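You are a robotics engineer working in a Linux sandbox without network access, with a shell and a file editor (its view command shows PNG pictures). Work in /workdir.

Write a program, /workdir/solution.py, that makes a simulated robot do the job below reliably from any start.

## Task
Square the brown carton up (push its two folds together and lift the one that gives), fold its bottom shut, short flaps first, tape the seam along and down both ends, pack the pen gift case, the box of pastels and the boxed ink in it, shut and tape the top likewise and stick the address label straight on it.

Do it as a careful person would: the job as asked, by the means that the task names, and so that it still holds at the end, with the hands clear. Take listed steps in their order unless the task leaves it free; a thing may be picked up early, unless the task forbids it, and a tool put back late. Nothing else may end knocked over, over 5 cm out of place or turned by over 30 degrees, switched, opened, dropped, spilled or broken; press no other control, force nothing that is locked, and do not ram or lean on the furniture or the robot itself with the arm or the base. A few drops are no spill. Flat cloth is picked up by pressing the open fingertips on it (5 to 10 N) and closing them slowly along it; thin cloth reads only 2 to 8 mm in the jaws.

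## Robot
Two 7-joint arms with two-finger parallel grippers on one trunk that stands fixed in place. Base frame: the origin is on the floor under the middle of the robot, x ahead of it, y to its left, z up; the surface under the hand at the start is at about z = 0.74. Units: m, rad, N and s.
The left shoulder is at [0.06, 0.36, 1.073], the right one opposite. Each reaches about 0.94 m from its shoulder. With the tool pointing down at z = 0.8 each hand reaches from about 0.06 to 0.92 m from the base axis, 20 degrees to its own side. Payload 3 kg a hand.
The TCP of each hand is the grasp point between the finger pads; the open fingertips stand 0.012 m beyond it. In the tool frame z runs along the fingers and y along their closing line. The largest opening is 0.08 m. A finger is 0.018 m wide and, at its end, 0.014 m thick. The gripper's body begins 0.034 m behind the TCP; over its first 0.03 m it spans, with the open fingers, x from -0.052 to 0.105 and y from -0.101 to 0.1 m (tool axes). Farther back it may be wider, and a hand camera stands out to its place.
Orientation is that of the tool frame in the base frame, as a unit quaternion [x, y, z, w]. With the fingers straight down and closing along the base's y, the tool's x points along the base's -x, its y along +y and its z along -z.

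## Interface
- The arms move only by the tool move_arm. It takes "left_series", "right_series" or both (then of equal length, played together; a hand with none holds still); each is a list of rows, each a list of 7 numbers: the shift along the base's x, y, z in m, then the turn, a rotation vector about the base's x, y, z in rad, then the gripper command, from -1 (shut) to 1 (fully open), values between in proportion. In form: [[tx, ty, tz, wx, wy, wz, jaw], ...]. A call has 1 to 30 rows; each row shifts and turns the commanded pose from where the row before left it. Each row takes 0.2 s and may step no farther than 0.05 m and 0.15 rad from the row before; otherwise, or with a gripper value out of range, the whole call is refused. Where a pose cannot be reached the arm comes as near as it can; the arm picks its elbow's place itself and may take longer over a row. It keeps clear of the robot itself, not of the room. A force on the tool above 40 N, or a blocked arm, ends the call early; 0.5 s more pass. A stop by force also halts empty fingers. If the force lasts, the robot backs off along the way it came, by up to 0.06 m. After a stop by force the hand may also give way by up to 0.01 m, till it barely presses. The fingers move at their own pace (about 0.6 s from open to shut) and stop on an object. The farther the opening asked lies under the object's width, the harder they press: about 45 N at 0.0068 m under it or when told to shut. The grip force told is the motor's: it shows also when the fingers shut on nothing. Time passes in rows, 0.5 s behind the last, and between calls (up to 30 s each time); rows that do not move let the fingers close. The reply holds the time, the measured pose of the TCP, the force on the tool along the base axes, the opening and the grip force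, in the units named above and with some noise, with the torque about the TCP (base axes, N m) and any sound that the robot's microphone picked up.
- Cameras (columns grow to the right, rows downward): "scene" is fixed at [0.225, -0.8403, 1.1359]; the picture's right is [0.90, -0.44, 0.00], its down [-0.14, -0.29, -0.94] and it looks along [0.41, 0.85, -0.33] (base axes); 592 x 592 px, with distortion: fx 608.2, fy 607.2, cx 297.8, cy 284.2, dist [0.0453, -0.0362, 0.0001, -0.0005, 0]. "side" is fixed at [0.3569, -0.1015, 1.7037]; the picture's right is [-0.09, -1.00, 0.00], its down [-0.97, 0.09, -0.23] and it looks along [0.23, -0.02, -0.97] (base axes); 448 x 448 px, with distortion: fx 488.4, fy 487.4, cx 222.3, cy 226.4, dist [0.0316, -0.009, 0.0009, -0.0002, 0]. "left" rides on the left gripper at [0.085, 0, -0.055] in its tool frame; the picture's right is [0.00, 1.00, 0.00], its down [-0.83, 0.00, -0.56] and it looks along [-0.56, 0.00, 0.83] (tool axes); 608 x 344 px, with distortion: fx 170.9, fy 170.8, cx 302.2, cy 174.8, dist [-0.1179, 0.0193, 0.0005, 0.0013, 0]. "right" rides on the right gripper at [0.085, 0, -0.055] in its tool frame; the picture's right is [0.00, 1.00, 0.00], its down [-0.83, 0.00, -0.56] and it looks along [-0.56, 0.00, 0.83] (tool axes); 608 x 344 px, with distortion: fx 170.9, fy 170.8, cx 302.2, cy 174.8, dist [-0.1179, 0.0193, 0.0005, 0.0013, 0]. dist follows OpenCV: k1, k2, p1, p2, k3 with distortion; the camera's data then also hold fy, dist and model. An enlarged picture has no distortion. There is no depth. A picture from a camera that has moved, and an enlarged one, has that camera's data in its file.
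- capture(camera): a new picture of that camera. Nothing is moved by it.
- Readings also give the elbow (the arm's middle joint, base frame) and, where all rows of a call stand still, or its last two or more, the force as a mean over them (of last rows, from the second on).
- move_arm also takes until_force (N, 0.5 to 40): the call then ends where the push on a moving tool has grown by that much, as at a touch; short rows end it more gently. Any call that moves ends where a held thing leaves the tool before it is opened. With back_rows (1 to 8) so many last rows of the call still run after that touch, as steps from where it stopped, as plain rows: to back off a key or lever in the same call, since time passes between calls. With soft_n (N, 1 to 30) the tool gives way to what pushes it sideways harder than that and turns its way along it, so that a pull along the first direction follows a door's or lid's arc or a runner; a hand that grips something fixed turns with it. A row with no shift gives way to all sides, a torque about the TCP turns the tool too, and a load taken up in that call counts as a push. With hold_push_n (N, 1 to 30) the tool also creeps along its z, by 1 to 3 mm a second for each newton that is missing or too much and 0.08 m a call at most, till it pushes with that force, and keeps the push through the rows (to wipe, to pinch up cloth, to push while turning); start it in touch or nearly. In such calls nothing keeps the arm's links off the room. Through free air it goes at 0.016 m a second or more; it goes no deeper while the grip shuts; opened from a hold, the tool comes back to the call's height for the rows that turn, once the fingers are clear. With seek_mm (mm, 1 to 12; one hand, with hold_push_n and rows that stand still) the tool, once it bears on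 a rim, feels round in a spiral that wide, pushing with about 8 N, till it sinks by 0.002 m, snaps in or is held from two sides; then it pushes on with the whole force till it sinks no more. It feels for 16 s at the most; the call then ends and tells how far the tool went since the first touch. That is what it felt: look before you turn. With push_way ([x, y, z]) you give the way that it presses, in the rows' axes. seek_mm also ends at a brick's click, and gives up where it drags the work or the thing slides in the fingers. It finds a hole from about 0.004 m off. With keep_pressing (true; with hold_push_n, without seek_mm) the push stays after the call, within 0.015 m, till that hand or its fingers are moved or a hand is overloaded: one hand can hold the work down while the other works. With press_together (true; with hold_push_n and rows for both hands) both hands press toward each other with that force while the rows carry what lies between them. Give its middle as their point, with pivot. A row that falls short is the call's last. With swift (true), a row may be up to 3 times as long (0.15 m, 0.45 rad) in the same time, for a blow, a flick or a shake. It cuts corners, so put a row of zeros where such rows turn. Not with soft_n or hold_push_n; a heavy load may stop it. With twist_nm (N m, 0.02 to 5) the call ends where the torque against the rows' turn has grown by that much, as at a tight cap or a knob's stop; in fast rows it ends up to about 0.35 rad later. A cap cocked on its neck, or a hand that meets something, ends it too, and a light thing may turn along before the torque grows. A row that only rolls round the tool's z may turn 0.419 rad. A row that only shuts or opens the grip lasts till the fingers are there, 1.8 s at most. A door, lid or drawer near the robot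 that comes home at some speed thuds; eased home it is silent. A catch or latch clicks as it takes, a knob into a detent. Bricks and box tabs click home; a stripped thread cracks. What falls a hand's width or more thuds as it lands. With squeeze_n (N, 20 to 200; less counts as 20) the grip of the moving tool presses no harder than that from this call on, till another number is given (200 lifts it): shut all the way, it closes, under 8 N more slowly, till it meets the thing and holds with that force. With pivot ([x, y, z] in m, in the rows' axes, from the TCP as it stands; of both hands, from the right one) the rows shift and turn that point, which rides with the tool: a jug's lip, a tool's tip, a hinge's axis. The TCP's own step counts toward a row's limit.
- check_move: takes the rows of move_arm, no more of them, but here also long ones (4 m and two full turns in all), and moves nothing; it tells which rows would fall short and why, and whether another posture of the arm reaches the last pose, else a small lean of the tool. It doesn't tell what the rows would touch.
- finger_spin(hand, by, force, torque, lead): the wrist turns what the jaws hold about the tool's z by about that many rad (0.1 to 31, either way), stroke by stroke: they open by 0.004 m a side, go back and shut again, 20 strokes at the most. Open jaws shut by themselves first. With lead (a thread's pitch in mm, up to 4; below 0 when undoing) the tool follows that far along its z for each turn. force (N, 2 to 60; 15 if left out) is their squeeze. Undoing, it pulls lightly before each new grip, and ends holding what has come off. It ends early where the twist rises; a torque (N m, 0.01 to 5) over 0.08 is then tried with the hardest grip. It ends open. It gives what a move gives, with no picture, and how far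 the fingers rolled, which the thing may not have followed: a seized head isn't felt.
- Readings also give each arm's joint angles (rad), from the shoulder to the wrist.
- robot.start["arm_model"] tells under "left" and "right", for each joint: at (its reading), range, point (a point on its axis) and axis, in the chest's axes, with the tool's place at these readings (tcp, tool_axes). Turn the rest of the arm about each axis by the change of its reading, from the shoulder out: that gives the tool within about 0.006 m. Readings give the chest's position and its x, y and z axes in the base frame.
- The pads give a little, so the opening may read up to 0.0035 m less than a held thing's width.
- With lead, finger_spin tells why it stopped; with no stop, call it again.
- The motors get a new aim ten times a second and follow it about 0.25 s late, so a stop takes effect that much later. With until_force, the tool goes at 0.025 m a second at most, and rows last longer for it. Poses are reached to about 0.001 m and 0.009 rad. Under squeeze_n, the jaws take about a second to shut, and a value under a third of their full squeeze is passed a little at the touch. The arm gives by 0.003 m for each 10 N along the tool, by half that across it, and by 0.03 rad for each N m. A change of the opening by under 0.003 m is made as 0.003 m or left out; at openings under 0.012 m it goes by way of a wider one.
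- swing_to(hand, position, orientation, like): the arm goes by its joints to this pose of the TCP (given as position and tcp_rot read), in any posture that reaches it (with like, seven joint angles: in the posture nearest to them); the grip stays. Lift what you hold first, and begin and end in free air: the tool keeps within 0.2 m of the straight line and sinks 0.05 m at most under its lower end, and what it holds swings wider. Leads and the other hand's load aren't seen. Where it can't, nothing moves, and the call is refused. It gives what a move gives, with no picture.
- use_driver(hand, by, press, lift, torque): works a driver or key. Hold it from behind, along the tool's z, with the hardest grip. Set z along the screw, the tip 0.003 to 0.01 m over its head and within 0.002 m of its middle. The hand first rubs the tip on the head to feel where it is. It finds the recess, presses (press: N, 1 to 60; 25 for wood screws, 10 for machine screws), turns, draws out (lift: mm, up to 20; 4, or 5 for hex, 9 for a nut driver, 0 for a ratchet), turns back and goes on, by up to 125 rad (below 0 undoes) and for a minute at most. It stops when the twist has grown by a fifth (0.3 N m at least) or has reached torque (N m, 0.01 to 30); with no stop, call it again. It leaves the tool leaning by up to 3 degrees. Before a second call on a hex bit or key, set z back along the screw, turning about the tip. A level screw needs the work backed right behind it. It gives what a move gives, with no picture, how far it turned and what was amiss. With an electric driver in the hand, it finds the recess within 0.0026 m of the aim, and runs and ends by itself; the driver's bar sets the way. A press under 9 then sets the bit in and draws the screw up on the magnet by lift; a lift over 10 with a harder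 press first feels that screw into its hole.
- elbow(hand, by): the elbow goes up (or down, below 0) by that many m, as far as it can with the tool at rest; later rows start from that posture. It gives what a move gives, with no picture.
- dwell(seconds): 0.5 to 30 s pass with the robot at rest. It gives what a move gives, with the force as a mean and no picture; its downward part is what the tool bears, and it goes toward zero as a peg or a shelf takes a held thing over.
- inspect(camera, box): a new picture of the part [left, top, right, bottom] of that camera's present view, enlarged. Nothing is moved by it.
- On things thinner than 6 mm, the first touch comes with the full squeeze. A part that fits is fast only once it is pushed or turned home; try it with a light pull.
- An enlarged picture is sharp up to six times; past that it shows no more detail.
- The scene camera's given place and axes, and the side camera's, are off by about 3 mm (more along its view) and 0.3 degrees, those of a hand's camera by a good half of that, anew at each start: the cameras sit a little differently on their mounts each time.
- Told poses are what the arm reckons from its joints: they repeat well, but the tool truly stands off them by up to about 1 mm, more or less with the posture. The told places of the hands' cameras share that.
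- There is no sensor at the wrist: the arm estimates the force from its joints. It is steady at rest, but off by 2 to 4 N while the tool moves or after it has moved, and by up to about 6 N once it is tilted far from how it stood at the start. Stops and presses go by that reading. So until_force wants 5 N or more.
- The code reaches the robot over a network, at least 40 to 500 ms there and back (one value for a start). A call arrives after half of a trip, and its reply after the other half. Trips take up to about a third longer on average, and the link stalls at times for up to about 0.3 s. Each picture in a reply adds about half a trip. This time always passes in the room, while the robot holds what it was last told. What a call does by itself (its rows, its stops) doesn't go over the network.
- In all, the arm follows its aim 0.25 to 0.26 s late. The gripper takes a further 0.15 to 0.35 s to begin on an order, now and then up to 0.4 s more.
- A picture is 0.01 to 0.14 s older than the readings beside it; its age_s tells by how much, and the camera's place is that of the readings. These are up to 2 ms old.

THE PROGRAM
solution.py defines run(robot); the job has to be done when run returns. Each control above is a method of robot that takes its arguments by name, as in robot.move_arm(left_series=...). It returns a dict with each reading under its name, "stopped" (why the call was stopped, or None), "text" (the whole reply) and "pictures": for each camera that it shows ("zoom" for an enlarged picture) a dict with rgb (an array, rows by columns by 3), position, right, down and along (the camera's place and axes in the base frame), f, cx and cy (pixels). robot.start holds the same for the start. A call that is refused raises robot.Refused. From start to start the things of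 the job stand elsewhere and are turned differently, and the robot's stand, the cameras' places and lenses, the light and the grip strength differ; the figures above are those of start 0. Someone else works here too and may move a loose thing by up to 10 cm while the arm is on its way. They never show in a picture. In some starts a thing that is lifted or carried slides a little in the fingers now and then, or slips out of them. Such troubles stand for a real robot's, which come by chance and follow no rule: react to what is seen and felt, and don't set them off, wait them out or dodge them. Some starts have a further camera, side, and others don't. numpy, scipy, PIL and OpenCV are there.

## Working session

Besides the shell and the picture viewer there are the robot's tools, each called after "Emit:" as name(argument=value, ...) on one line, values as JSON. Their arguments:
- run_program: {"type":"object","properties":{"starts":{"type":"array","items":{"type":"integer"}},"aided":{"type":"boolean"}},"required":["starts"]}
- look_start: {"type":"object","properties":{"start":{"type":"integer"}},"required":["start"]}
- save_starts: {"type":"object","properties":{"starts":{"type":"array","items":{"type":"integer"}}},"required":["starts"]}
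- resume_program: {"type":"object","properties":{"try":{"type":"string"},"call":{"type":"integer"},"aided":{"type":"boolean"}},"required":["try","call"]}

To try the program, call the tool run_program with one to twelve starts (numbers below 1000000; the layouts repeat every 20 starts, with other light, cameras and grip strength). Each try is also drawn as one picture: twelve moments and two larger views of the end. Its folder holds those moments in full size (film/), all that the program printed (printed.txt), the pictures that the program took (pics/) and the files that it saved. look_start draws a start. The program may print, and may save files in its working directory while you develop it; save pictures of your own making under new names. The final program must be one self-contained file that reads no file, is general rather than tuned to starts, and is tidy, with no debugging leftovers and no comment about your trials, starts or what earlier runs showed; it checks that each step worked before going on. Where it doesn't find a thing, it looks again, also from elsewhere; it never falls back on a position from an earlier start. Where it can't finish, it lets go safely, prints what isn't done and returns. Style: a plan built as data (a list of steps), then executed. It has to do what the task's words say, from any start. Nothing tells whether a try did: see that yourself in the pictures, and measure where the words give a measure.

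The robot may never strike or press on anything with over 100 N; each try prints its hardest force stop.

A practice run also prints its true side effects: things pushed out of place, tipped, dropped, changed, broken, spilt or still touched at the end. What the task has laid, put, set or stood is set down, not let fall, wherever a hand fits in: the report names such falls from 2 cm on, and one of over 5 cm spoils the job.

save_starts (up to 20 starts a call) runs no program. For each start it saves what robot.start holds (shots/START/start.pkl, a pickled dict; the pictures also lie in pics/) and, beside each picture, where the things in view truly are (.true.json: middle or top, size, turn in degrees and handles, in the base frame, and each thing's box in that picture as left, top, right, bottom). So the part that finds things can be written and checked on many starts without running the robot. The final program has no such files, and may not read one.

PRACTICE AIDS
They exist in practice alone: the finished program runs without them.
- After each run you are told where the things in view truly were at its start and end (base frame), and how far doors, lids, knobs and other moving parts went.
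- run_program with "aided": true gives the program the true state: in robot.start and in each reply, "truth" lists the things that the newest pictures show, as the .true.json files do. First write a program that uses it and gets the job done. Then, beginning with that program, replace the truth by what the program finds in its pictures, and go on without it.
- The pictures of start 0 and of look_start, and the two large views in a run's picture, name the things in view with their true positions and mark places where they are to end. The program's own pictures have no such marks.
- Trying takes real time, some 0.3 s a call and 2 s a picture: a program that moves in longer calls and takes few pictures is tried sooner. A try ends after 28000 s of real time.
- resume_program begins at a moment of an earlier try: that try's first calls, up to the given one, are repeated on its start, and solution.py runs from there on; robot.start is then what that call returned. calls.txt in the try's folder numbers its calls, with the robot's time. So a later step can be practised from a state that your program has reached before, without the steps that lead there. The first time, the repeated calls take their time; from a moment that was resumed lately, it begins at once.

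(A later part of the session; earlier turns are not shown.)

View /workdir/tmp/v.png

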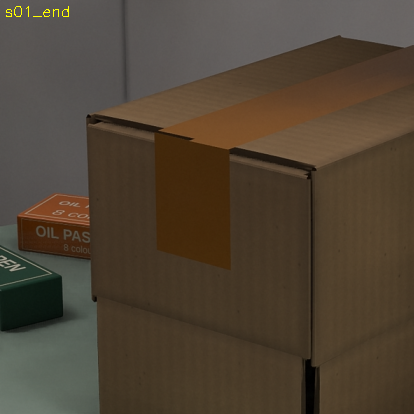

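```bash
cd /workdir; cat dev/lib.py; cat dev/st.py
```

```text
import numpy as np, json, time, cv2
from PIL import Image
from scipy.spatial.transform import Rotation as Rot
from ortho import project, ortho
np.set_printoptions(precision=4,suppress=True,linewidth=200)
rad=np.radians; deg=np.degrees
X,Y,Z=np.eye(3)
def rv(axis,a): return Rot.from_rotvec(np.asarray(axis,float)/np.linalg.norm(axis)*rad(a)).as_matrix()
DOWN=np.diag([-1.,1,-1])
def tool(z,x):
    z=np.asarray(z,float); z=z/np.linalg.norm(z); x=np.asarray(x,float); x=x-z*(x@z); x/=np.linalg.norm(x)
    return np.stack([x,np.cross(z,x),z],1)
def down(yaw): return rv(Z,yaw)@DOWN
def V(*a): return np.array(a,float)
def jaw(w): return float(np.clip(w/0.04-1,-1,1))
class Abort(Exception): pass
class Bot:
    def __init__(s,robot):
        s.r=robot; s.log=open('log.txt','w'); s.n=0; s.last=robot.start; s.truth={}
        s.note(robot.start)
        if 'left_position' not in robot.start: s.note(robot.dwell(seconds=0.5))
        s.cmd={h:s.pose(h) for h in ('left','right')}
        s.w={h:(s.last[h+'_opening'] if s.last[h+'_grasp_force']<5 else 0.0) for h in ('left','right')}
    def p(s,*a): print(*a,file=s.log,flush=True)
    def note(s,r):
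        if 'left_position' in r: s.last=r
        s.fresh=set()
        for t in r.get('truth') or []: s.truth[t['name'].replace('brown carton ','')]=t; s.fresh.add(t['name'].replace('brown carton ',''))
        return r
    def pose(s,h): return np.array(s.last[h+'_position']), Rot.from_quat(s.last[h+'_tcp_rot']).as_matrix()
    def force(s,h): return np.array(s.last[h+'_contact_force'])
    def go(s,left=None,right=None,v=0.03,w=0.12,tag='',sync=False,**kw):
        """left/right: list of (p,R,width); None keeps the value"""
        ways={h:(x if isinstance(x,list) else [x]) for h,x in (('left',left),('right',right)) if x is not None}
        for h in ways:
            if sync: s.cmd[h]=s.pose(h)
        cur={h:s.cmd[h]+(s.w[h],) for h in ways}; rows={h:[] for h in ways}; poses={h:[] for h in ways}
        for i in range(max(len(x) for x in ways.values())):
            seg={}; n=1
            for h,x in ways.items():
                g=x[min(i,len(x)-1)]; g=tuple(g)+(None,)*(3-len(g)); g=tuple(c if a is None else a for a,c in zip(g,cur[h]))
                d=np.asarray(g[0])-cur[h][0]; a=Rot.from_matrix(g[1]@cur[h][1].T).as_rotvec()
                n=max(n,int(np.ceil(np.linalg.norm(d)/v-1e-6)),int(np.ceil(np.linalg.norm(a)/w-1e-6))); seg[h]=(d,a,g)
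            for h,(d,a,g) in seg.items():
                for k in range(1,n+1):
                    rows[h].append([*map(float,d/n),*map(float,a/n),jaw(g[2])])
                    poses[h].append((cur[h][0]+d*k/n,Rot.from_rotvec(a*k/n).as_matrix()@cur[h][1],g[2]))
                cur[h]=(np.asarray(g[0],float),g[1],g[2])
        N=len(next(iter(rows.values())))
        for i in range(0,N,30):
            r=s.note(s.r.move_arm(**{h+'_series':x[i:i+30] for h,x in rows.items()},**kw))
            for h in ways:
                g=poses[h][min(i+29,N-1)]; s.cmd[h]=g[:2]; s.w[h]=g[2]
            if r['stopped'] or 'hold_push_n' in kw or 'soft_n' in kw:
                for h in ways: s.cmd[h]=s.pose(h)
            if r['stopped']: break
        s.show(tag,ways)
        if r['stopped'] and 'limit' in r['stopped']: raise Abort
        return r
    def show(s,tag,hands=('left','right')):
        r=s.last; o=f"[{r['time_s']:.0f}] {tag}"
        for h in hands:
            p,R=s.pose(h); e=p-s.cmd[h][0]; ea=deg(Rot.from_matrix(R@s.cmd[h][1].T).magnitude())
            I=lambda a:','.join(str(int(round(x))) for x in a); o+=f" |{h[0].upper()} {I(p*1000)} e{I(e*1000)} {ea:.0f}d F{I(s.force(h))}"+(f" o{r[h+'_opening']*1000:.1f}/{r[h+'_grasp_force']:.0f}" if r[h+'_grasp_force']>4 else '')
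        if r['stopped']: o+=' STOP '+str(r['stopped']).replace('the force on the tool','F').replace('stopped in ','')[:48]
        for k in r:
            if 'sound' in k or 'hear' in k: o+=f' {k}:{r[k]}'
        s.p(o)
    def grip(s,h,w,n=4,**kw):
        r=s.note(s.r.move_arm(**{h+'_series':[[0,0,0,0,0,0,jaw(w)]]*n},**kw)); s.w[h]=w; s.show('grip',[h]); return r
    def wait(s,t=0.5): s.note(s.r.dwell(seconds=t))
    def snap(s,name,cam='scene',at=None,size=0.5):
        if at is None:
            r=s.note(s.r.capture(camera=cam)); p=r['pictures'][cam]
        else:
            c=s.cam(cam); uv,z=project(c,at); h=size*c['f']/z/2; H,W=c['rgb'].shape[:2]; h=min(h,min(H,W)/2-1)
            u=np.clip(uv[0],h,W-h); v=np.clip(uv[1],h,H-h)
            r=s.note(s.r.inspect(camera=cam,box=[int(u-h),int(v-h),int(u+h),int(v+h)])); p=r['pictures']['zoom']
        s.n+=1; f=f's{s.n:02d}_{name}'; Image.fromarray(p['rgb']).save(f+'.png')
        json.dump({k:(v.tolist() if hasattr(v,'tolist') else v) for k,v in p.items() if k!='rgb'},open(f+'.json','w'))
        return p
    def cam(s,cam):
        if not hasattr(s,'cams'): s.cams=dict(s.r.start.get('pictures') or {})
        if cam not in s.cams or cam in('left','right'): s.cams[cam]=s.note(s.r.capture(camera=cam))['pictures'][cam]
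        return s.cams[cam]
    def carton(s,tag=''):
        T=s.truth; c=T.get('brown carton'); o=f'   carton {tag}: '
        if c: o+=f"{c['centre']} yaw {c['yaw']} tilt {c['tilt']}{'' if 'brown carton' in s.fresh else '(old)'} |"
        for n in sorted(T):
            if 'now' in T[n] and n in s.fresh and (abs(T[n]['now'])>1.5 or 'wall' in n) and n not in('back wall',): o+=' '+''.join(w[0] for w in n.split()).upper()+f"={T[n]['now']:.0f}"
        s.p(o)
def Gf(gx,gy): gx=np.array(gx,float); gy=np.array(gy,float); return np.stack([gx,gy,np.cross(gx,gy)],1)
ROLLER=V(0.234,-0.039,0)
def gun_true(b):
    g=b.truth['blue tape gun']; return V(*g['handles'][0]), g
from lib import *
from scipy.optimize import least_squares
TZ=0.74; TB=0.0032
class Box:
    def __init__(s,M,R,th): s.M=M; s.R=R; s.th=th; s.a,s.b,s.c=R.T
    def __repr__(s): return f"M{s.M.round(3)} a{s.a.round(2)} b{s.b.round(2)} th{s.th:.1f}"
def boxfit(b):
    T={n:t for n,t in b.truth.items() if n in b.fresh}
    def model(x,R0):
        R=Rot.from_rotvec(x[3:6]).as_matrix()@R0; th=x[6]; e=V(np.cos(th),np.sin(th),0); n=V(np.sin(th),-np.cos(th),0); r=[]
        W={'front':(-0.07*e,-Y),'back':(0.07*e,Y),'left':(-0.105*X,-n),'right':(0.105*X,n)}
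        for w,(p,o) in W.items():
            k='brown carton' if w=='front' else w+' wall'
            if k in T: r+=list(x[:3]+R@(p+o*0.0016)-T[k]['centre'])
            if k in T and 'now' in T[k]: r.append(0.1*(th-rad(T[k]['now'] if w!='back' else 180-T[k]['now'])))
            for end,sg in(('top',-1),('bottom',1)):
                k=f'{w} {end} flap'
                if k in T:
                    f=rad(T[k]['now']); h=0.048 if w in('front','back') else 0.0445
                    r+=list(x[:3]+R@(p+o*0.0016+Z*sg*h)-T[k]['pivot'])
                    r+=list(0.5*(x[:3]+R@(p+o*0.0016+Z*sg*h+0.035*(Z*sg*np.cos(f)-o*np.sin(f)))-T[k]['centre']))
        return np.array(r+[1e-6*x[6]]*7)
    best=None
    for R0 in Rot.create_group('O').as_matrix():
        o=least_squares(model,[.5,-.3,.8,0,0,0,1.5],args=(R0,),max_nfev=30)
        if 0<o.x[6]<3.14 and(best is None or o.cost<best[0]): best=(o.cost,o.x,R0)
        if best and best[0]<2e-5: break
    c,x,R0=best; B=Box(x[:3],Rot.from_rotvec(x[3:6]).as_matrix()@R0,deg(x[6])); b.p('   box',B,f'{c:.0e}'); return B
def at(p,R,q,w=None): return (np.asarray(p)-R@V(*q),R,w)
def flat(b):
    c=b.truth['brown carton']; a=rad(c['yaw']); u=V(np.cos(a),np.sin(a),0); A=V(*c['centre'])-0.105*u; A[2]=TZ; return A,u,np.cross(Z,u)
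def drag(b,A1,yaw):
    A,u,v=flat(b); u1=V(np.cos(rad(yaw)),np.sin(rad(yaw)),0)
    P=A+0.175*u; P1=V(A1[0],A1[1],TZ)+0.175*u1; R=tool(-Z,-v); R1=tool(-Z,-np.cross(Z,u1))
    b.go(right=[(P+0.12*Z,R,0.08),(P+0.03*Z,)],tag='over')
    b.go(right=(P+0.01*Z,),v=0.004,until_force=7,tag='touch'); z=b.cmd['right'][0][2]-0.001
    P[2]=P1[2]=z
    b.go(right=[(P,),((P+P1)/2,Rot.from_matrix([R,R1]).mean().as_matrix())],v=0.006,w=0.04,tag='drag'); b.carton()
    b.go(right=(P1,R1),v=0.006,w=0.04,tag='drag')
    b.go(right=(P1+0.1*Z,),tag='up'); b.carton()
def snap_open(b):
    A,u,v=flat(b)
    RL=rv(v,-9)@tool(-Z,-u); RR=rv(v,-10)@tool(-Z,u); tip=(0,0,0.012)
    pL=at(A-0.016*u+0.004*Z,RL,tip)[0]; pR=at(A+0.366*u+0.0035*Z,RR,tip)[0]
    b.go(left=(pL+V(0,0,.12),RL,0.05),right=(pR+V(0,0,.12),RR,0.05))
    b.go(left=(pL+0.002*Z,),right=(pR,),v=0.02)
    b.go(left=(pL-0.01*Z,),v=0.002,until_force=6)
    b.go(left=(b.cmd['left'][0]+0.014*u,),right=(pR-0.014*u,),v=0.003,tag='in')
    p0=b.cmd['right'][0].copy(); arc=lambda th:p0+0.14*((np.cos(rad(th))-1)*u+(np.sin(rad(th))-np.sin(rad(2)))*Z)
    b.go(right=(arc(12),),v=0.002,tag='up'); b.carton()
    b.go(left=(b.cmd['left'][0]-0.005*u,),right=(arc(12)+0.005*u,),v=0.003,tag='ease'); b.carton()
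    b.go(right=[(arc(t)+0.005*u,) for t in(18,24,30,35)],v=0.008,tag='arc'); b.carton()
    b.go(right=[(arc(t)+0.009*u,) for t in(28,22,15)]+[(arc(15)+0.03*u,)],v=0.008,tag='rel'); b.carton()
def overbend(b,thmax=147):
    A,u,v=flat(b); th0=11
    q=(-0.0105,0,-0.018); lean=lambda t:np.interp(t,[40,85],[10,35]); RR=lambda l:rv(v,-l)@tool(-Z,u)
    Cf=lambda uA,th:A+(uA+0.21+0.14*np.cos(rad(th)))*u+(2*TB+0.14*np.sin(rad(th)))*Z
    def corner(uA,th,du=0,dz=0): return at(Cf(uA,th)+du*u+dz*Z,RR(lean(th)),q)
    b.go(right=[corner(0,th0,0.02,0.01),corner(0,th0,0.008)],v=0.01,tag='seat')
    b.go(right=corner(0,th0,-0.02),v=0.003,until_force=7,tag='seat'); b.carton()
    d=(b.cmd['right'][0]-corner(0,th0)[0])@u; b.p('d',d); A=A+d*u
    pL,RL=b.cmd['left']; LQ=(-0.008,0,0.009); tipL=pL+RL@V(*LQ)
    b.go(right=corner(0,th0,-0.006),v=0.003,tag='load')
    sh=lambda t:np.interp(t,[44,64],[0,0.11])
    left=lambda t:at(tipL+sh(t)*u+np.interp(t,[32,44,60,76],[0,0.003,0.004,0.012])*Z,rv(v,-np.interp(t,[44,60,76],[9,14,34]))@tool(-Z,-u),LQ)
    for ths in((15,20,26,32),(38,44,50),(56,60,64,70),(76,81,86)):
        b.go(right=[corner(sh(t),t,-0.005) for t in ths],left=[left(t) for t in ths],v=0.01,tag=f'to{ths[-1]}'); b.carton()
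    u0=sh(86); KQ=(-0.052,0,-0.05)
    k=b.cmd['right'][0]+b.cmd['right'][1]@V(*KQ)-Cf(u0,86); b.p('k',k@u,k[2])
    def cube(th,dz): return at(Cf(u0,th)+(k@u+0.003)*u+dz*Z,RR(np.interp(th,[104,135],[35,56])),KQ)
    b.go(right=cube(86,-0.005),v=0.003,tag='press'); b.carton()
    b.go(left=[(b.cmd['left'][0]-0.015*u+0.01*Z,),(b.cmd['left'][0]-0.04*u+0.12*Z,),(b.cmd['left'][0]-0.2*u+0.2*Z,)],v=0.02,tag='left off'); b.show('',['right']); b.carton()
    for ths in((92,98,104),(110,116,122)):
        b.go(right=[cube(t,np.interp(t,[97,115],[-0.005,-0.001])) for t in ths],v=0.008,w=0.06,tag=f'to{ths[-1]}'); b.carton()
    stop(b,u)
def stop(b,u,hold=0):
    e=lambda t:0.14*(np.cos(rad(t))*u+np.sin(rad(t))*Z)
    p=b.cmd['right'][0]-e(125)
    b.go(right=[(p+e(t),) for t in(130,135,140,145)],v=0.003,until_force=10,tag='stop'); b.carton()
    if hold: b.wait(hold)
    p=b.cmd['right'][0]-e(135); b.p('cube z',(b.cmd['right'][0]+b.cmd['right'][1]@V(-0.052,0,-0.05))[2]-TZ-2*TB-0.099)
    for ths in((130,124,118),(112,106,100),(95,90)):
        b.go(right=[(p+e(t)-0.001*Z,) for t in ths],v=0.008,tag=f'back{ths[-1]}'); b.carton()
    b.go(right=(b.cmd['right'][0]+0.01*Z,),v=0.003,tag='lift'); b.carton()
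    b.go(right=[(b.cmd['right'][0]+0.02*Z+0.01*u,),(b.cmd['right'][0]+0.08*Z+0.1*u,tool(-Z,u))],v=0.02,tag='off'); b.carton()
TQ=(-0.0075,0,0.0105)
def wallpose(P,n,d,t=40,w=0.05):
    R=tool(-(n*np.cos(rad(t))+d*np.sin(rad(t))),n*np.sin(rad(t))-d*np.cos(rad(t))); return at(P,R,TQ,w)
def gauge(b):
    B=boxfit(b); u=B.a*np.sign(-B.a[1]); M=B.M.copy(); M[2]=TZ
    if abs(B.th-90)>20: raise Abort
    def P(g,up=0): return dict(left=wallpose(M-(0.1082+g)*u+(0.13+up)*Z,-u,Z,45),right=wallpose(M+(0.1082+g)*u+(0.045+up)*Z,u,Z,45))
    b.go(**P(0.05,0.12),tag='gauge'); b.go(**P(0.025),v=0.012); b.go(**P(0.0),v=0.003,tag='gauged'); b.carton()
    b.go(**P(0.02),v=0.01); b.go(**P(0.04,0.08)); b.carton()
def flip(b,phi,off,sgn=-1,pre=0.005,to=None):
    """quarter turn about the long axis; sgn -1: the near side goes up"""
    B=boxfit(b); u=B.a*np.sign(-B.a[1]); u[2]=0; u/=np.linalg.norm(u); v=np.cross(Z,u); M=B.M
    half=lambda w:max(abs(w@B.b)*0.0732,0)+(0.118 if w@B.c<0 or not b.shut else 0.052)*abs(w@B.c)
    d0=rv(u,-sgn*phi)@Z
    def P(g,ang=0,M1=M):
        Q=rv(u,sgn*ang); return {h:wallpose(M1+Q@(off[0]*v+off[1]*Z)+s*(0.1082+g)*u,s*u,Q@d0) for h,s in(('left',-1),('right',1))}
    b.go(**P(0.03,0,M+0.08*Z),tag='near'); b.go(**P(0.012),v=0.01)
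    b.go(**P(-0.01),v=0.002,until_force=6,tag='clamp')
    g=np.mean([(b.cmd[h][0]-P(0)[h][0])@u*s for h,s in(('left',-1),('right',1))]); b.p('g',g); g-=pre
    b.go(**P(g),v=0.002,tag='hold'); b.carton()
    b.snap('clamp',at=M+0.05*Z,size=0.6)
    def lift(ang):
        Q=rv(u,sgn*ang); dn=Q.T@(-Z); return V(M[0],M[1],TZ+half(dn))
    b.go(**P(g,0,M+0.02*Z),v=0.005,tag='lift'); boxfit(b)
    if to is not None:
        M=V(to[0],to[1],M[2]); b.go(**P(g,0,M+0.02*Z),v=0.01,tag='shift'); boxfit(b)
    for a0 in(0,30,60):
        ways=[P(g,a,lift(a)+0.015*Z) for a in np.arange(5,31,5)+a0]
        b.go(left=[x['left'] for x in ways],right=[x['right'] for x in ways],v=0.02,w=0.11,tag='turn'); B1=boxfit(b)
        if abs(B1.M[2]-lift(a0+30)[2]-0.015)>0.02: raise Abort
    b.go(**P(g,90,lift(90)+0.0005*Z),v=0.004,tag='down'); b.carton()
    b.snap('down',at=M+0.05*Z,size=0.6)
    b.go(**P(0.02,90,lift(90)),v=0.005,tag='open'); b.go(**P(0.05,90,lift(90)+0.1*Z),tag='up'); b.carton(); boxfit(b)

def guard(f):
    def run(robot):
        b=Bot(robot); b.cam('scene'); b.shut=False
        try: f(b)
        except Exception as e: b.p('ABORT',__import__('traceback').format_exc()[-500:] if not isinstance(e,Abort) else ''); b.snap('abort',at=V(0.5,-0.3,0.85),size=0.7)
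    return run
def wp(P,n,d,t,w=0.05):
    """tips on a wall with outward normal n, the hand raised by t toward d, camera on the d side"""
    c,s=np.cos(rad(t)),np.sin(rad(t)); R=tool(-(n*c+d*s),-n*s+d*c); return at(P,R,(0.008,0,0.0115),w)
def flip2(b,off,roll0,shut=0,sgn=-1,N=7,to=None,t=0,w=0.025):
    """off: clamp axis (v,z) from the middle; roll0: camera's angle from up, + toward far"""
    B=boxfit(b); u=B.a*np.sign(-B.a[1]); u[2]=0; u/=np.linalg.norm(u); v=np.cross(Z,u); M=B.M
    half=lambda w:abs(w@B.b)*0.0732+(0.118 if w@B.c<0 or not shut else 0.052)*abs(w@B.c)
    d0=rv(u,-roll0)@Z
    def P(gl,gr,ang=0,M1=M):
        Q=rv(u,sgn*ang); A=M1+Q@(off[0]*v+off[1]*Z)
        return dict(left=wallpose(A-(0.1082+gl)*u,-u,Z,42,0.0),right=at(A+(0.1082+gr)*u,tool(-u,Q@d0),(0,0,0.012),w))
    b.go(**P(0.03,0.03,0,M+0.12*Z),tag='near'); b.go(**P(0.012,0.012),v=0.015)
    b.go(**P(-0.01,-0.01),v=0.002,until_force=6,tag='clamp')
    gl,gr=[(b.cmd[h][0]-P(0,0)[h][0])@u*s for h,s in(('left',-1),('right',1))]; b.p('g',gl,gr); gl-=0.00045*N; gr-=0.00045*N
    b.go(**P(gl,gr),v=0.002,tag='hold')
    lift=lambda ang:V(M[0],M[1],TZ+half(rv(u,sgn*ang).T@(-Z)))
    b.go(**P(gl,gr,0,M+0.02*Z),v=0.005,tag='lift'); b.cam('left'); boxfit(b)
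    if to is not None:
        M=V(to[0],to[1],M[2]); b.go(**P(gl,gr,0,M+0.02*Z),v=0.01,tag='shift')
    for a0 in(0,45):
        ways=[P(gl,gr,a,lift(a)+0.02*Z) for a in np.arange(5,46,5)+a0]
        b.go(left=[x['left'] for x in ways],right=[x['right'] for x in ways],v=0.02,w=0.11,tag='turn'); b.snap('turn',at=M+0.05*Z,size=0.6); B1=boxfit(b)
        if abs(B1.M[2]-lift(a0+45)[2]-0.02)>0.02: raise Abort
    b.go(**P(gl,gr,90,lift(90)),v=0.004,tag='down')
    b.go(**P(0.02,0.02,90,lift(90)),v=0.005,tag='open'); b.go(**P(0.05,0.05,90,lift(90)+0.15*Z),tag='up'); b.snap('down',at=M+0.05*Z,size=0.6); boxfit(b)
from arm import Arm, arms
ARMS=arms(15)
def swing(b,h,pose,seed):
    p,R=pose[:2]; q,e,m=ARMS[h].ik(p,R,seed); b.p('swing',h,q.round(2),f'{e:.3f} {m:.2f}')
    b.note(b.r.swing_to(hand=h,position=[float(x) for x in p],orientation=[float(x) for x in Rot.from_matrix(R).as_quat()],like=[float(x) for x in q]))
    b.cmd[h]=b.pose(h); b.p('   got',np.round(b.last[h+'_joint angles'],2),b.last['stopped'])
def joints(b): b.p('   q',*[np.round(b.last[h+'_joint angles'],2) for h in('left','right')])
QL=V(0.69,0.81,0.1,1.92,2.27,1.24,0.27); QR=V(-0.3,0.4,-0.5,2.2,1.2,1.7,0.3)
def flip3(b,off,roll0,shut=0,sgn=-1,N=6,to=None,t=0,w=0.03,enter=False):
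    B=boxfit(b); u=B.a*np.sign(-B.a[1]); u[2]=0; u/=np.linalg.norm(u); v=np.cross(Z,u); M=B.M
    half=lambda w:abs(w@B.b)*0.0732+(0.118 if w@B.c<0 or not shut else 0.052)*abs(w@B.c)
    d0=rv(u,-roll0)@Z
    def P(g,ang=0,M1=M):
        Q=rv(u,sgn*ang); A=M1+Q@(off[0]*v+off[1]*Z)
        return {h:wp(A+s*(0.1082+g)*u,s*u,Q@d0,t,w) for h,s in(('left',-1),('right',1))}
    if enter:
        top=P(0.04,0,V(M[0],M[1],0.98)); swing(b,'left',top['left'],QL); swing(b,'right',top['right'],QR)
    b.go(**P(0.03,0,M+0.12*Z),tag='near'); b.go(**P(0.012),v=0.015); joints(b)
    b.go(**P(-0.01),v=0.002,until_force=6,tag='clamp')
    g=np.mean([(b.cmd[h][0]-P(0)[h][0])@u*s for h,s in(('left',-1),('right',1))]); b.p('g',g); g-=0.00045*N
    b.go(**P(g),v=0.002,tag='hold')
    lift=lambda ang:V(M[0],M[1],TZ+half(rv(u,sgn*ang).T@(-Z)))
    b.go(**P(g,0,M+0.02*Z),v=0.005,tag='lift'); b.cam('left'); boxfit(b)
    if to is not None:
        M=V(to[0],to[1],M[2]); b.go(**P(g,0,M+0.02*Z),v=0.01,tag='shift')
    for a0 in(0,45):
        ways=[P(g,a,lift(a)+0.02*Z) for a in np.arange(5,46,5)+a0]
        b.go(left=[x['left'] for x in ways],right=[x['right'] for x in ways],v=0.02,w=0.11,tag='turn'); b.snap('turn',at=M+0.05*Z,size=0.6); B1=boxfit(b)
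        if abs(B1.M[2]-lift(a0+45)[2]-0.02)>0.02: raise Abort
    b.go(**P(g,90,lift(90)),v=0.004,tag='down'); joints(b)
    b.go(**P(0.02,90,lift(90)),v=0.005,tag='open'); b.go(**P(0.05,90,lift(90)+0.15*Z),tag='up'); b.snap('down',at=M+0.05*Z,size=0.6); boxfit(b)
QDL=V(0.9,0.6,0,1.6,0,1.0,0.9); QDR=V(0,0,0,2.2,0,1.0,0)
def upframe(b):
    B=boxfit(b); u=B.a*np.sign(-B.a[1]); u[2]=0; u/=np.linalg.norm(u); return B.M,u,np.cross(Z,u)
def shortp(M,u,v,phi,r=None,dv=-0.035,up=0):
    r=r or np.interp(phi,[0,90,135],[0.06,0.047,0.038]); c,s=np.cos(rad(phi)),np.sin(rad(phi)); out={}
    for h,sg in(('left',-1),('right',1)):
        P=M+sg*0.1066*u+0.0445*Z+r*(c*Z-sg*s*u)+0.0096*(sg*c*u+s*Z)+dv*v+up*Z
        out[h]=(P+sg*0.047*u+0.005*Z,tool(-Z,-v),0.08)
    return out
def both(ps): return {h:[p[h] for p in ps] for h in ps[0]}
def longp(M,u,v,phi,up=0,lam=25,du=0.055,r=0.055):
    c,s=np.cos(rad(phi)),np.sin(rad(phi)); out={}
    tau=np.interp(phi,[40,65],[18,0]); w=np.interp(phi,[35,60,90],[0.08,0.052,0.036])
    for h,sg in(('left',-1),('right',1)):
        P=M+sg*du*u+sg*(0.0716-r*s+0.0016*c)*v+(0.048+r*c+0.0016*s+up)*Z
        R=rv(u,-sg*tau)@rv(v,sg*lam)@tool(-Z,sg*u); y=np.sign(R[:,1]@v)*sg
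        out[h]=at(P,R,(0,y*w/2,0.0115),w)
    return out
def longq(M,u,v,phi,up=0,du=0.04,lam=(20,25)):
    c,s=np.cos(rad(phi)),np.sin(rad(phi)); out={}; r=np.interp(phi,[0,90],[0.056,0.044])
    for h,sg,l in(('left',-1,lam[0]),('right',1,lam[1])):
        P=M+sg*du*u+sg*(0.0716-r*s+0.0076*c)*v+(0.048+r*c+0.0076*s+up)*Z
        out[h]=at(P,rv(u,-sg*l)@tool(-Z,sg*v),(-0.003,0,0.0055),0.08)
    return out
def holdp(M,u,v,phi,U=-0.06,up=0,lam=8,r=0.052):
    c,s=np.cos(rad(phi)),np.sin(rad(phi)); w=2*(0.0716-r*s+0.0016*c)
    return at(M+U*u+(0.048+r*c+0.0016*s+up)*Z,rv(v,-lam)@tool(-Z,-u),(0,0,0.012),min(w,0.08))
def ingun(al,cam=1,gx=0.055,gz=0.003):
    """tool pose in the gun's frame; cam +1: camera toward the roll"""
    s,c=np.sin(rad(al)),np.cos(rad(al)); return V(gx,0,gz),tool(V(s,0,-c),cam*V(c,0,s))
def gunpose(r,T,psi,G):
    s,c=np.sin(rad(psi)),np.cos(rad(psi)); Rg=Gf(-(s*T+c*Z),-(c*T-s*Z)); return r+Rg@(G[0]-ROLLER),Rg@G[1]
def tapeway(C,T,top):
    P=lambda a,z:V(C[0],C[1],top)+a*T+z*Z
    return [(P(-0.12,-0.055),-50),(P(-0.12,0),-45),(P(-0.108,0.012),-25),(P(0,0.012),-20),(P(0.108,0.012),10),(P(0.12,0),40),(P(0.12,-0.055),55),(P(0.12,-0.055),30)]
def takegun(b,G,pre=True):
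    b.cam('right'); b.truth.setdefault('blue tape gun',__import__('lay').things(15)['blue tape gun'])
    if pre: b.go(right=(b.cmd['right'][0]+0.03*Z-0.08*Y,))
    for k in range(3):
        o,g=gun_true(b); Rg=rv(Z,g['yaw']); p=o+Rg@G[0]; R=Rg@G[1]; b.p('gun',o,g['yaw'])
        b.go(right=[(p+(0.2 if k==0 else 0.08)*Z,R,0.06),(p-0.06*R[:,2],)],tag='gun'); b.go(right=(p,),v=0.01); b.grip('right',0,n=6)
        if b.go(right=(p+0.05*Z,),v=0.01)['stopped']: b.cam('right'); continue
        b.go(right=(p+0.25*Z,),tag='lifted'); return
def hops(b,h,pose,seed,zmin=0.95,step=0.7):
    a=ARMS[h]; q1,e,m=a.ik(*pose[:2],seed); q0=np.array(b.last[h+'_joint angles']); n=int(np.abs(q1-q0).max()/step)+1
    for k in range(1,n):
        q=q0+(q1-q0)*k/n; p,R=a.fk(q)[:2]; p[2]=max(p[2],zmin); b.p('via',p.round(2))
        try: swing(b,h,(p,R),q)
        except b.r.Refused: b.p('refused')
    swing(b,h,pose,q1)
def lookp(c,E,tilt=35):
    d=E-c; d[2]=0; d/=np.linalg.norm(d); R=tool(-Z+np.tan(rad(tilt))*d,-d); return (c-R@V(0.085,0,-0.055),R)
def dirs(be): u=V(np.cos(rad(be)),np.sin(rad(be)),0); return u,np.cross(Z,u)
def frameT(b,be=205):
    B=boxfit(b); u=B.a*np.sign(B.a@dirs(be)[0]); u[2]=0; u/=np.linalg.norm(u); b.p('   bearing',round(deg(np.arctan2(u[1],u[0]))%360,1)); return B.M,u,np.cross(Z,u)
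def pinchturn(b,M,u,v,to,be):
    P=lambda M,u,v,up=0,w=0.05:(M+0.1066*u+(0.0445+0.07-0.015+up)*Z,tool(-Z,-v),w)
    b.go(right=[P(M,u,v,0.06),P(M,u,v)],v=0.02,tag='on'); b.grip('right',0,n=6,squeeze_n=20); b.cam('right'); b.carton()
    M1=V(to[0],to[1],M[2]); a0=deg(np.arctan2(u[1],u[0]))%360
    b.go(right=[P(M+(M1-M)*t,*dirs(a0+(be-a0)*t),0.002,0) for t in np.linspace(0,1,6)],v=0.008,w=0.06,tag='turn'); b.cam('right'); b.carton()
    b.go(right=P(M1,*dirs(be),0,0)); b.grip('right',0.04,squeeze_n=200); b.go(right=P(M1,*dirs(be),0.08,0.04)); b.cam('right'); b.carton()
def shorts(b,M,u,v,top=160,hold=0):
    P=lambda *a,**k:shortp(M,u,v,*a,**k)
    b.go(**P(-15,up=0.08),tag='over'); b.go(**P(-12),v=0.02,tag='beside'); joints(b)
    b.go(**both([P(a) for a in np.arange(0,136,9)]),v=0.01,tag='to135')
    b.go(**both([P(a) for a in np.linspace(140,top,5)]),v=0.002,until_force=10,tag='more'); b.cam('left'); b.carton()
    if hold: b.wait(hold)
    b.go(**both([P(a) for a in np.arange(135,39,-12)]+[P(0,up=0.08)]),v=0.015,tag='back'); b.cam('left'); b.carton()
def longs(b,M,u,v,a0=-15):
    P=lambda *a,**k:longq(M,u,v,*a,**k)
    top=P(a0,up=0.08,du=0.08); b.go(**top,tag='over'); joints(b)
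    b.go(**P(a0,up=0.04)); b.go(**P(a0),v=0.01,tag='beside'); joints(b)
    b.go(**both([P(a) for a in np.arange(a0+5,91,5)]),v=0.008,w=0.05,tag='to90'); b.cam('left'); b.carton(); joints(b); b.wait(8)
    b.go(**both([P(a) for a in np.arange(80,29,-10)]+[P(20,up=0.06),P(0,up=0.08,du=0.1)]),v=0.015,tag='off'); b.cam('left'); b.carton()
def pinchlong(b,M,u,v,to,be,h='right'):
    sg=1 if h=='right' else -1
    P=lambda M,u,v,up=0,w=0.05:(M+sg*0.0716*v+(0.048+0.07-0.018+up)*Z,tool(-Z,u),w)
    b.go(**{h:[P(M,u,v,0.06),P(M,u,v)]},v=0.02,tag='on'); b.grip(h,0,n=6,squeeze_n=20)
    M1=V(to[0],to[1],M[2]); a0=deg(np.arctan2(u[1],u[0]))%360
    b.go(**{h:[P(M+(M1-M)*t,*dirs(a0+(be-a0)*t),0.0,0) for t in np.linspace(0,1,6)]},v=0.008,w=0.06,tag='turn'); b.cam(h); boxfit(b); b.carton()
    b.grip(h,0.04,squeeze_n=200); b.go(**{h:P(M1,*dirs(be),0.08,0.04)}); b.cam(h); b.carton()
def holdT(M,u,v,phi,U,up=0,lam=8,r=0.052):
    c,s=np.cos(rad(phi)),np.sin(rad(phi)); w=2*(0.0716-r*s+0.0016*c)
    return at(M+U*u+(0.048+r*c+0.0016*s+up)*Z,rv(v,lam*np.sign(U))@tool(-Z,u),(0,0,0.012),min(w,0.08))
def takegun2(b,G):
    for k in range(3):
        o,g=gun_true(b); Rg=rv(Z,g['yaw']); p=o+Rg@G[0]; R=Rg@G[1]; b.p('gun',o,g['yaw'])
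        b.go(right=[(p+(0.2 if k==0 else 0.08)*Z,R,0.06),(p+0.05*Z,)],tag='gun'); b.go(right=(p,),v=0.01); b.grip('right',0,n=6)
        if b.go(right=(p+0.03*Z,),v=0.006)['stopped'] or b.go(right=(p+0.2*Z,),v=0.01,tag='lifted')['stopped']: b.cam('right'); continue
        return
def getgun(b,G,goal,**kw):
    for k in range(4):
        if not(0.018<b.last['right_opening']<0.026 and b.last['right_grasp_force']>10):
            p=b.cmd['right'][0]
            b.go(right=(V(.45,-.55,1.02),DOWN,0.06),**kw); b.cam('right')
            o,g=gun_true(b); Rg=rv(Z,g['yaw']); p=o+Rg@G[0]; R=Rg@G[1]; b.p('gun',o,g['yaw'],g['tilt'])
            if g['tilt']>5: raise Abort
            b.go(right=[(p+0.1*Z,R,0.06),(p+0.04*Z,)],tag='gun',**kw); b.go(right=(p,),v=0.01,**kw); b.grip('right',0,n=6)
            if b.go(right=(p+0.02*Z,),v=0.006,**kw)['stopped'] or b.go(right=(p+0.1*Z,),v=0.015,tag='lifted',**kw)['stopped']: b.wait(1); continue
        if b.go(right=goal,v=0.02,w=0.08,tag='upright',**kw)['stopped']: b.wait(1); continue
        return
```

```bash
cd /workdir; cat solution.py; cat dev/arm.py; cat dev/see; ls runs | tail -15
```

```text
import sys; sys.path.insert(0,'/workdir/dev')
from st import *
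@guard
def run(b):
    M=V(0.4985,-0.202,0.859); u,v=dirs(204.5); T=u; top=M[2]+0.0496; G=ingun(0,-1,0.06,0); C=V(M[0],M[1],top)
    P=lambda a,z,psi,s=0:gunpose(C+a*T+z*Z+s*v,T,psi,G)
    H=lambda up:at(M-0.04*u+(0.0496+up)*Z,rv(v,-6)@tool(-Z,u),(0,0,0.012),0.06)
    b.go(left=[H(0.08),H(0.01)],right=P(0.1,0.005,50),v=0.02,tag='left on'); b.go(left=H(-0.01),right=(None,),v=0.004,tag='hold')
    hold=dict(left=H(-0.01)); show=b.show; b.show=lambda *a,**k:None
    way=[(104,5,50),(108,5,50),(111,5,50),(113.5,4.5,51),(115.5,3,53),(117,1,55),(117.5,-2,57),(116.5,-5,60),(115,-8,63),(114,-12,65)]+[(114,z,68) for z in range(-17,-63,-5)]
    for a,z,psi in way:
        r=b.go(right=P(a/1000,z/1000,psi),v=0.003,w=0.04,**hold); F=b.force('right')-V(0,2,-7); FL=b.force('left')
        b.p(a,z,psi,f"T{F@T:.0f} Z{F[2]:.0f} L{FL@T:.0f} o{r['right_opening']*1000:.1f}",r.get('heard') or '')
    b.show=show
    b.go(right=P(0.121,-0.062,55),v=0.008,w=0.06,tag='lean',**hold)
    b.go(right=P(0.124,-0.066,42),v=0.008,w=0.06,tag='lean',**hold)
    b.go(right=P(0.14,-0.07,42),v=0.004,**hold)
    b.go(right=[P(0.14,0.05,35)],left=H(0.05),v=0.02)
    b.go(right=[P(0.0,0.1,10,0.15)],left=(b.cmd['left'][0]+0.05*Z-0.12*v,),v=0.02)
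    b.snap('end',at=M+0.1*u+0.02*Z,size=0.2); b.carton()
import numpy as np, pickle
from scipy.spatial.transform import Rotation as Rot
def rod(a,t):
    K=np.array([[0,-a[2],a[1]],[a[2],0,-a[0]],[-a[1],a[0],0]]); return np.eye(3)+np.sin(t)*K+(1-np.cos(t))*K@K
class Arm:
    def __init__(s,m,chest):
        s.q0=np.array(m['at']); s.lim=np.array(m['range']); s.pt=np.array(m['point'])+chest; s.ax=np.array(m['axis']); s.ax/=np.linalg.norm(s.ax,axis=1)[:,None]
        s.tcp=np.array(m['tcp'])+chest; s.R0=Rot.from_matrix(np.array(m['tool_axes']).T).as_matrix()
    def fk(s,q):
        R=np.eye(3); t=np.zeros(3); P=[];A=[]
        for i in range(7):
            P.append(R@s.pt[i]+t); A.append(R@s.ax[i]); Ri=rod(s.ax[i],q[i]-s.q0[i])
            t=R@(s.pt[i]-Ri@s.pt[i])+t; R=R@Ri
        return R@s.tcp+t,R@s.R0,np.array(P),np.array(A)
    def ik(s,p,R,q,n=60,rest=None):
        q=np.array(q,float); mid=s.lim.mean(1); half=(s.lim[:,1]-s.lim[:,0])/2
        for it in range(n):
            x,Rx,P,A=s.fk(q); e=np.r_[p-x,0.3*Rot.from_matrix(R@Rx.T).as_rotvec()]
            J=np.vstack([np.cross(A,x-P).T,0.3*A.T]); Jp=J.T@np.linalg.inv(J@J.T+1e-4*np.eye(6))
            u=(q-mid)/half; g=-0.6*u**7/half
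            g[2]-=0.03*q[2]
            dq=Jp@e+(np.eye(7)-Jp@J)@g*(it<n-6); dq*=min(1,0.3/np.abs(dq).max())
            q=np.clip(q+dq,s.lim[:,0],s.lim[:,1])
            if np.abs(dq).max()<2e-3 and np.linalg.norm(e)<1e-3: break
        x,Rx,P,A=s.fk(q); err=np.linalg.norm(np.r_[p-x,0.3*Rot.from_matrix(R@Rx.T).as_rotvec()])
        return q,err,np.minimum(q-s.lim[:,0],s.lim[:,1]-q).min()
    def track(s,q,poses):
        out=[]
        for p,R in poses:
            x,Rx,_,_=s.fk(q); a=Rot.from_matrix(R@Rx.T).as_rotvec(); n=int(max(np.linalg.norm(p-x)/0.06,np.linalg.norm(a)/0.25))+1
            worst=9
            for k in range(1,n+1):
                q,e,m=s.ik(x+(p-x)*k/n,Rot.from_rotvec(a*k/n).as_matrix()@Rx,q,25 if k<n else 60); worst=min(worst,m)
            out.append((q,e,worst))
        return out
def arms(start=0):
    d=pickle.load(open(f'/workdir/shots/{start}/start.pkl','rb'))
    return {h:Arm(d['arm_model'][h],np.array(d['chest position'])) for h in('left','right')}
def balls(a,q):
    p,R,P,A=a.fk(q); out=[]
    foot=lambda i,x:P[i]+A[i]*((x-P[i])@A[i])
    S=P[1]; E=foot(3,S); W=foot(5,E); J=foot(6,W)
    def seg(u,v,r,n): out.extend([np.r_[u+(v-u)*t,r] for t in np.linspace(0,1,n)])
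    seg(S,E,.065,6); seg(E,W,.06,8); seg(W,J,.055,3); seg(J+0.03*-R[:,2],p-0.12*R[:,2],.047,4)
    seg(p-0.07*R[:,2]-0.075*R[:,1],p-0.07*R[:,2]+0.075*R[:,1],.035,5); out.append(np.r_[p+R@[.093,0,-.072],.022]); out.append(np.r_[p,.02])
    return np.array(out)
def gap(b1,b2): return (np.linalg.norm(b1[:,None,:3]-b2[None,:,:3],axis=-1)-b1[:,None,3]-b2[None,:,3]).min()
#!/bin/bash
# see [cols] [scale] [run]
R=${3:-$(ls -d /workdir/runs/* | tail -1)}
echo $R; cut -c1-260 $R/log.txt; grep -A12 Traceback $R/printed.txt
ls $R/s[0-9]*.png >/dev/null 2>&1 && python3 /workdir/dev/tile.py /workdir/tmp/v.png ${1:-$(ls $R/s[0-9]*.png | wc -l | awk '{print ($1>4)?4:$1}')} ${2:-0.75} $R/s[0-9]*.png
058_start15
059_start15
060_start15
061_start15
062_start15
063_start15
064_start15
065_start15
066_start15
067_start15
068_start15
069_start15
070_start15
071_start15
072_start15
```

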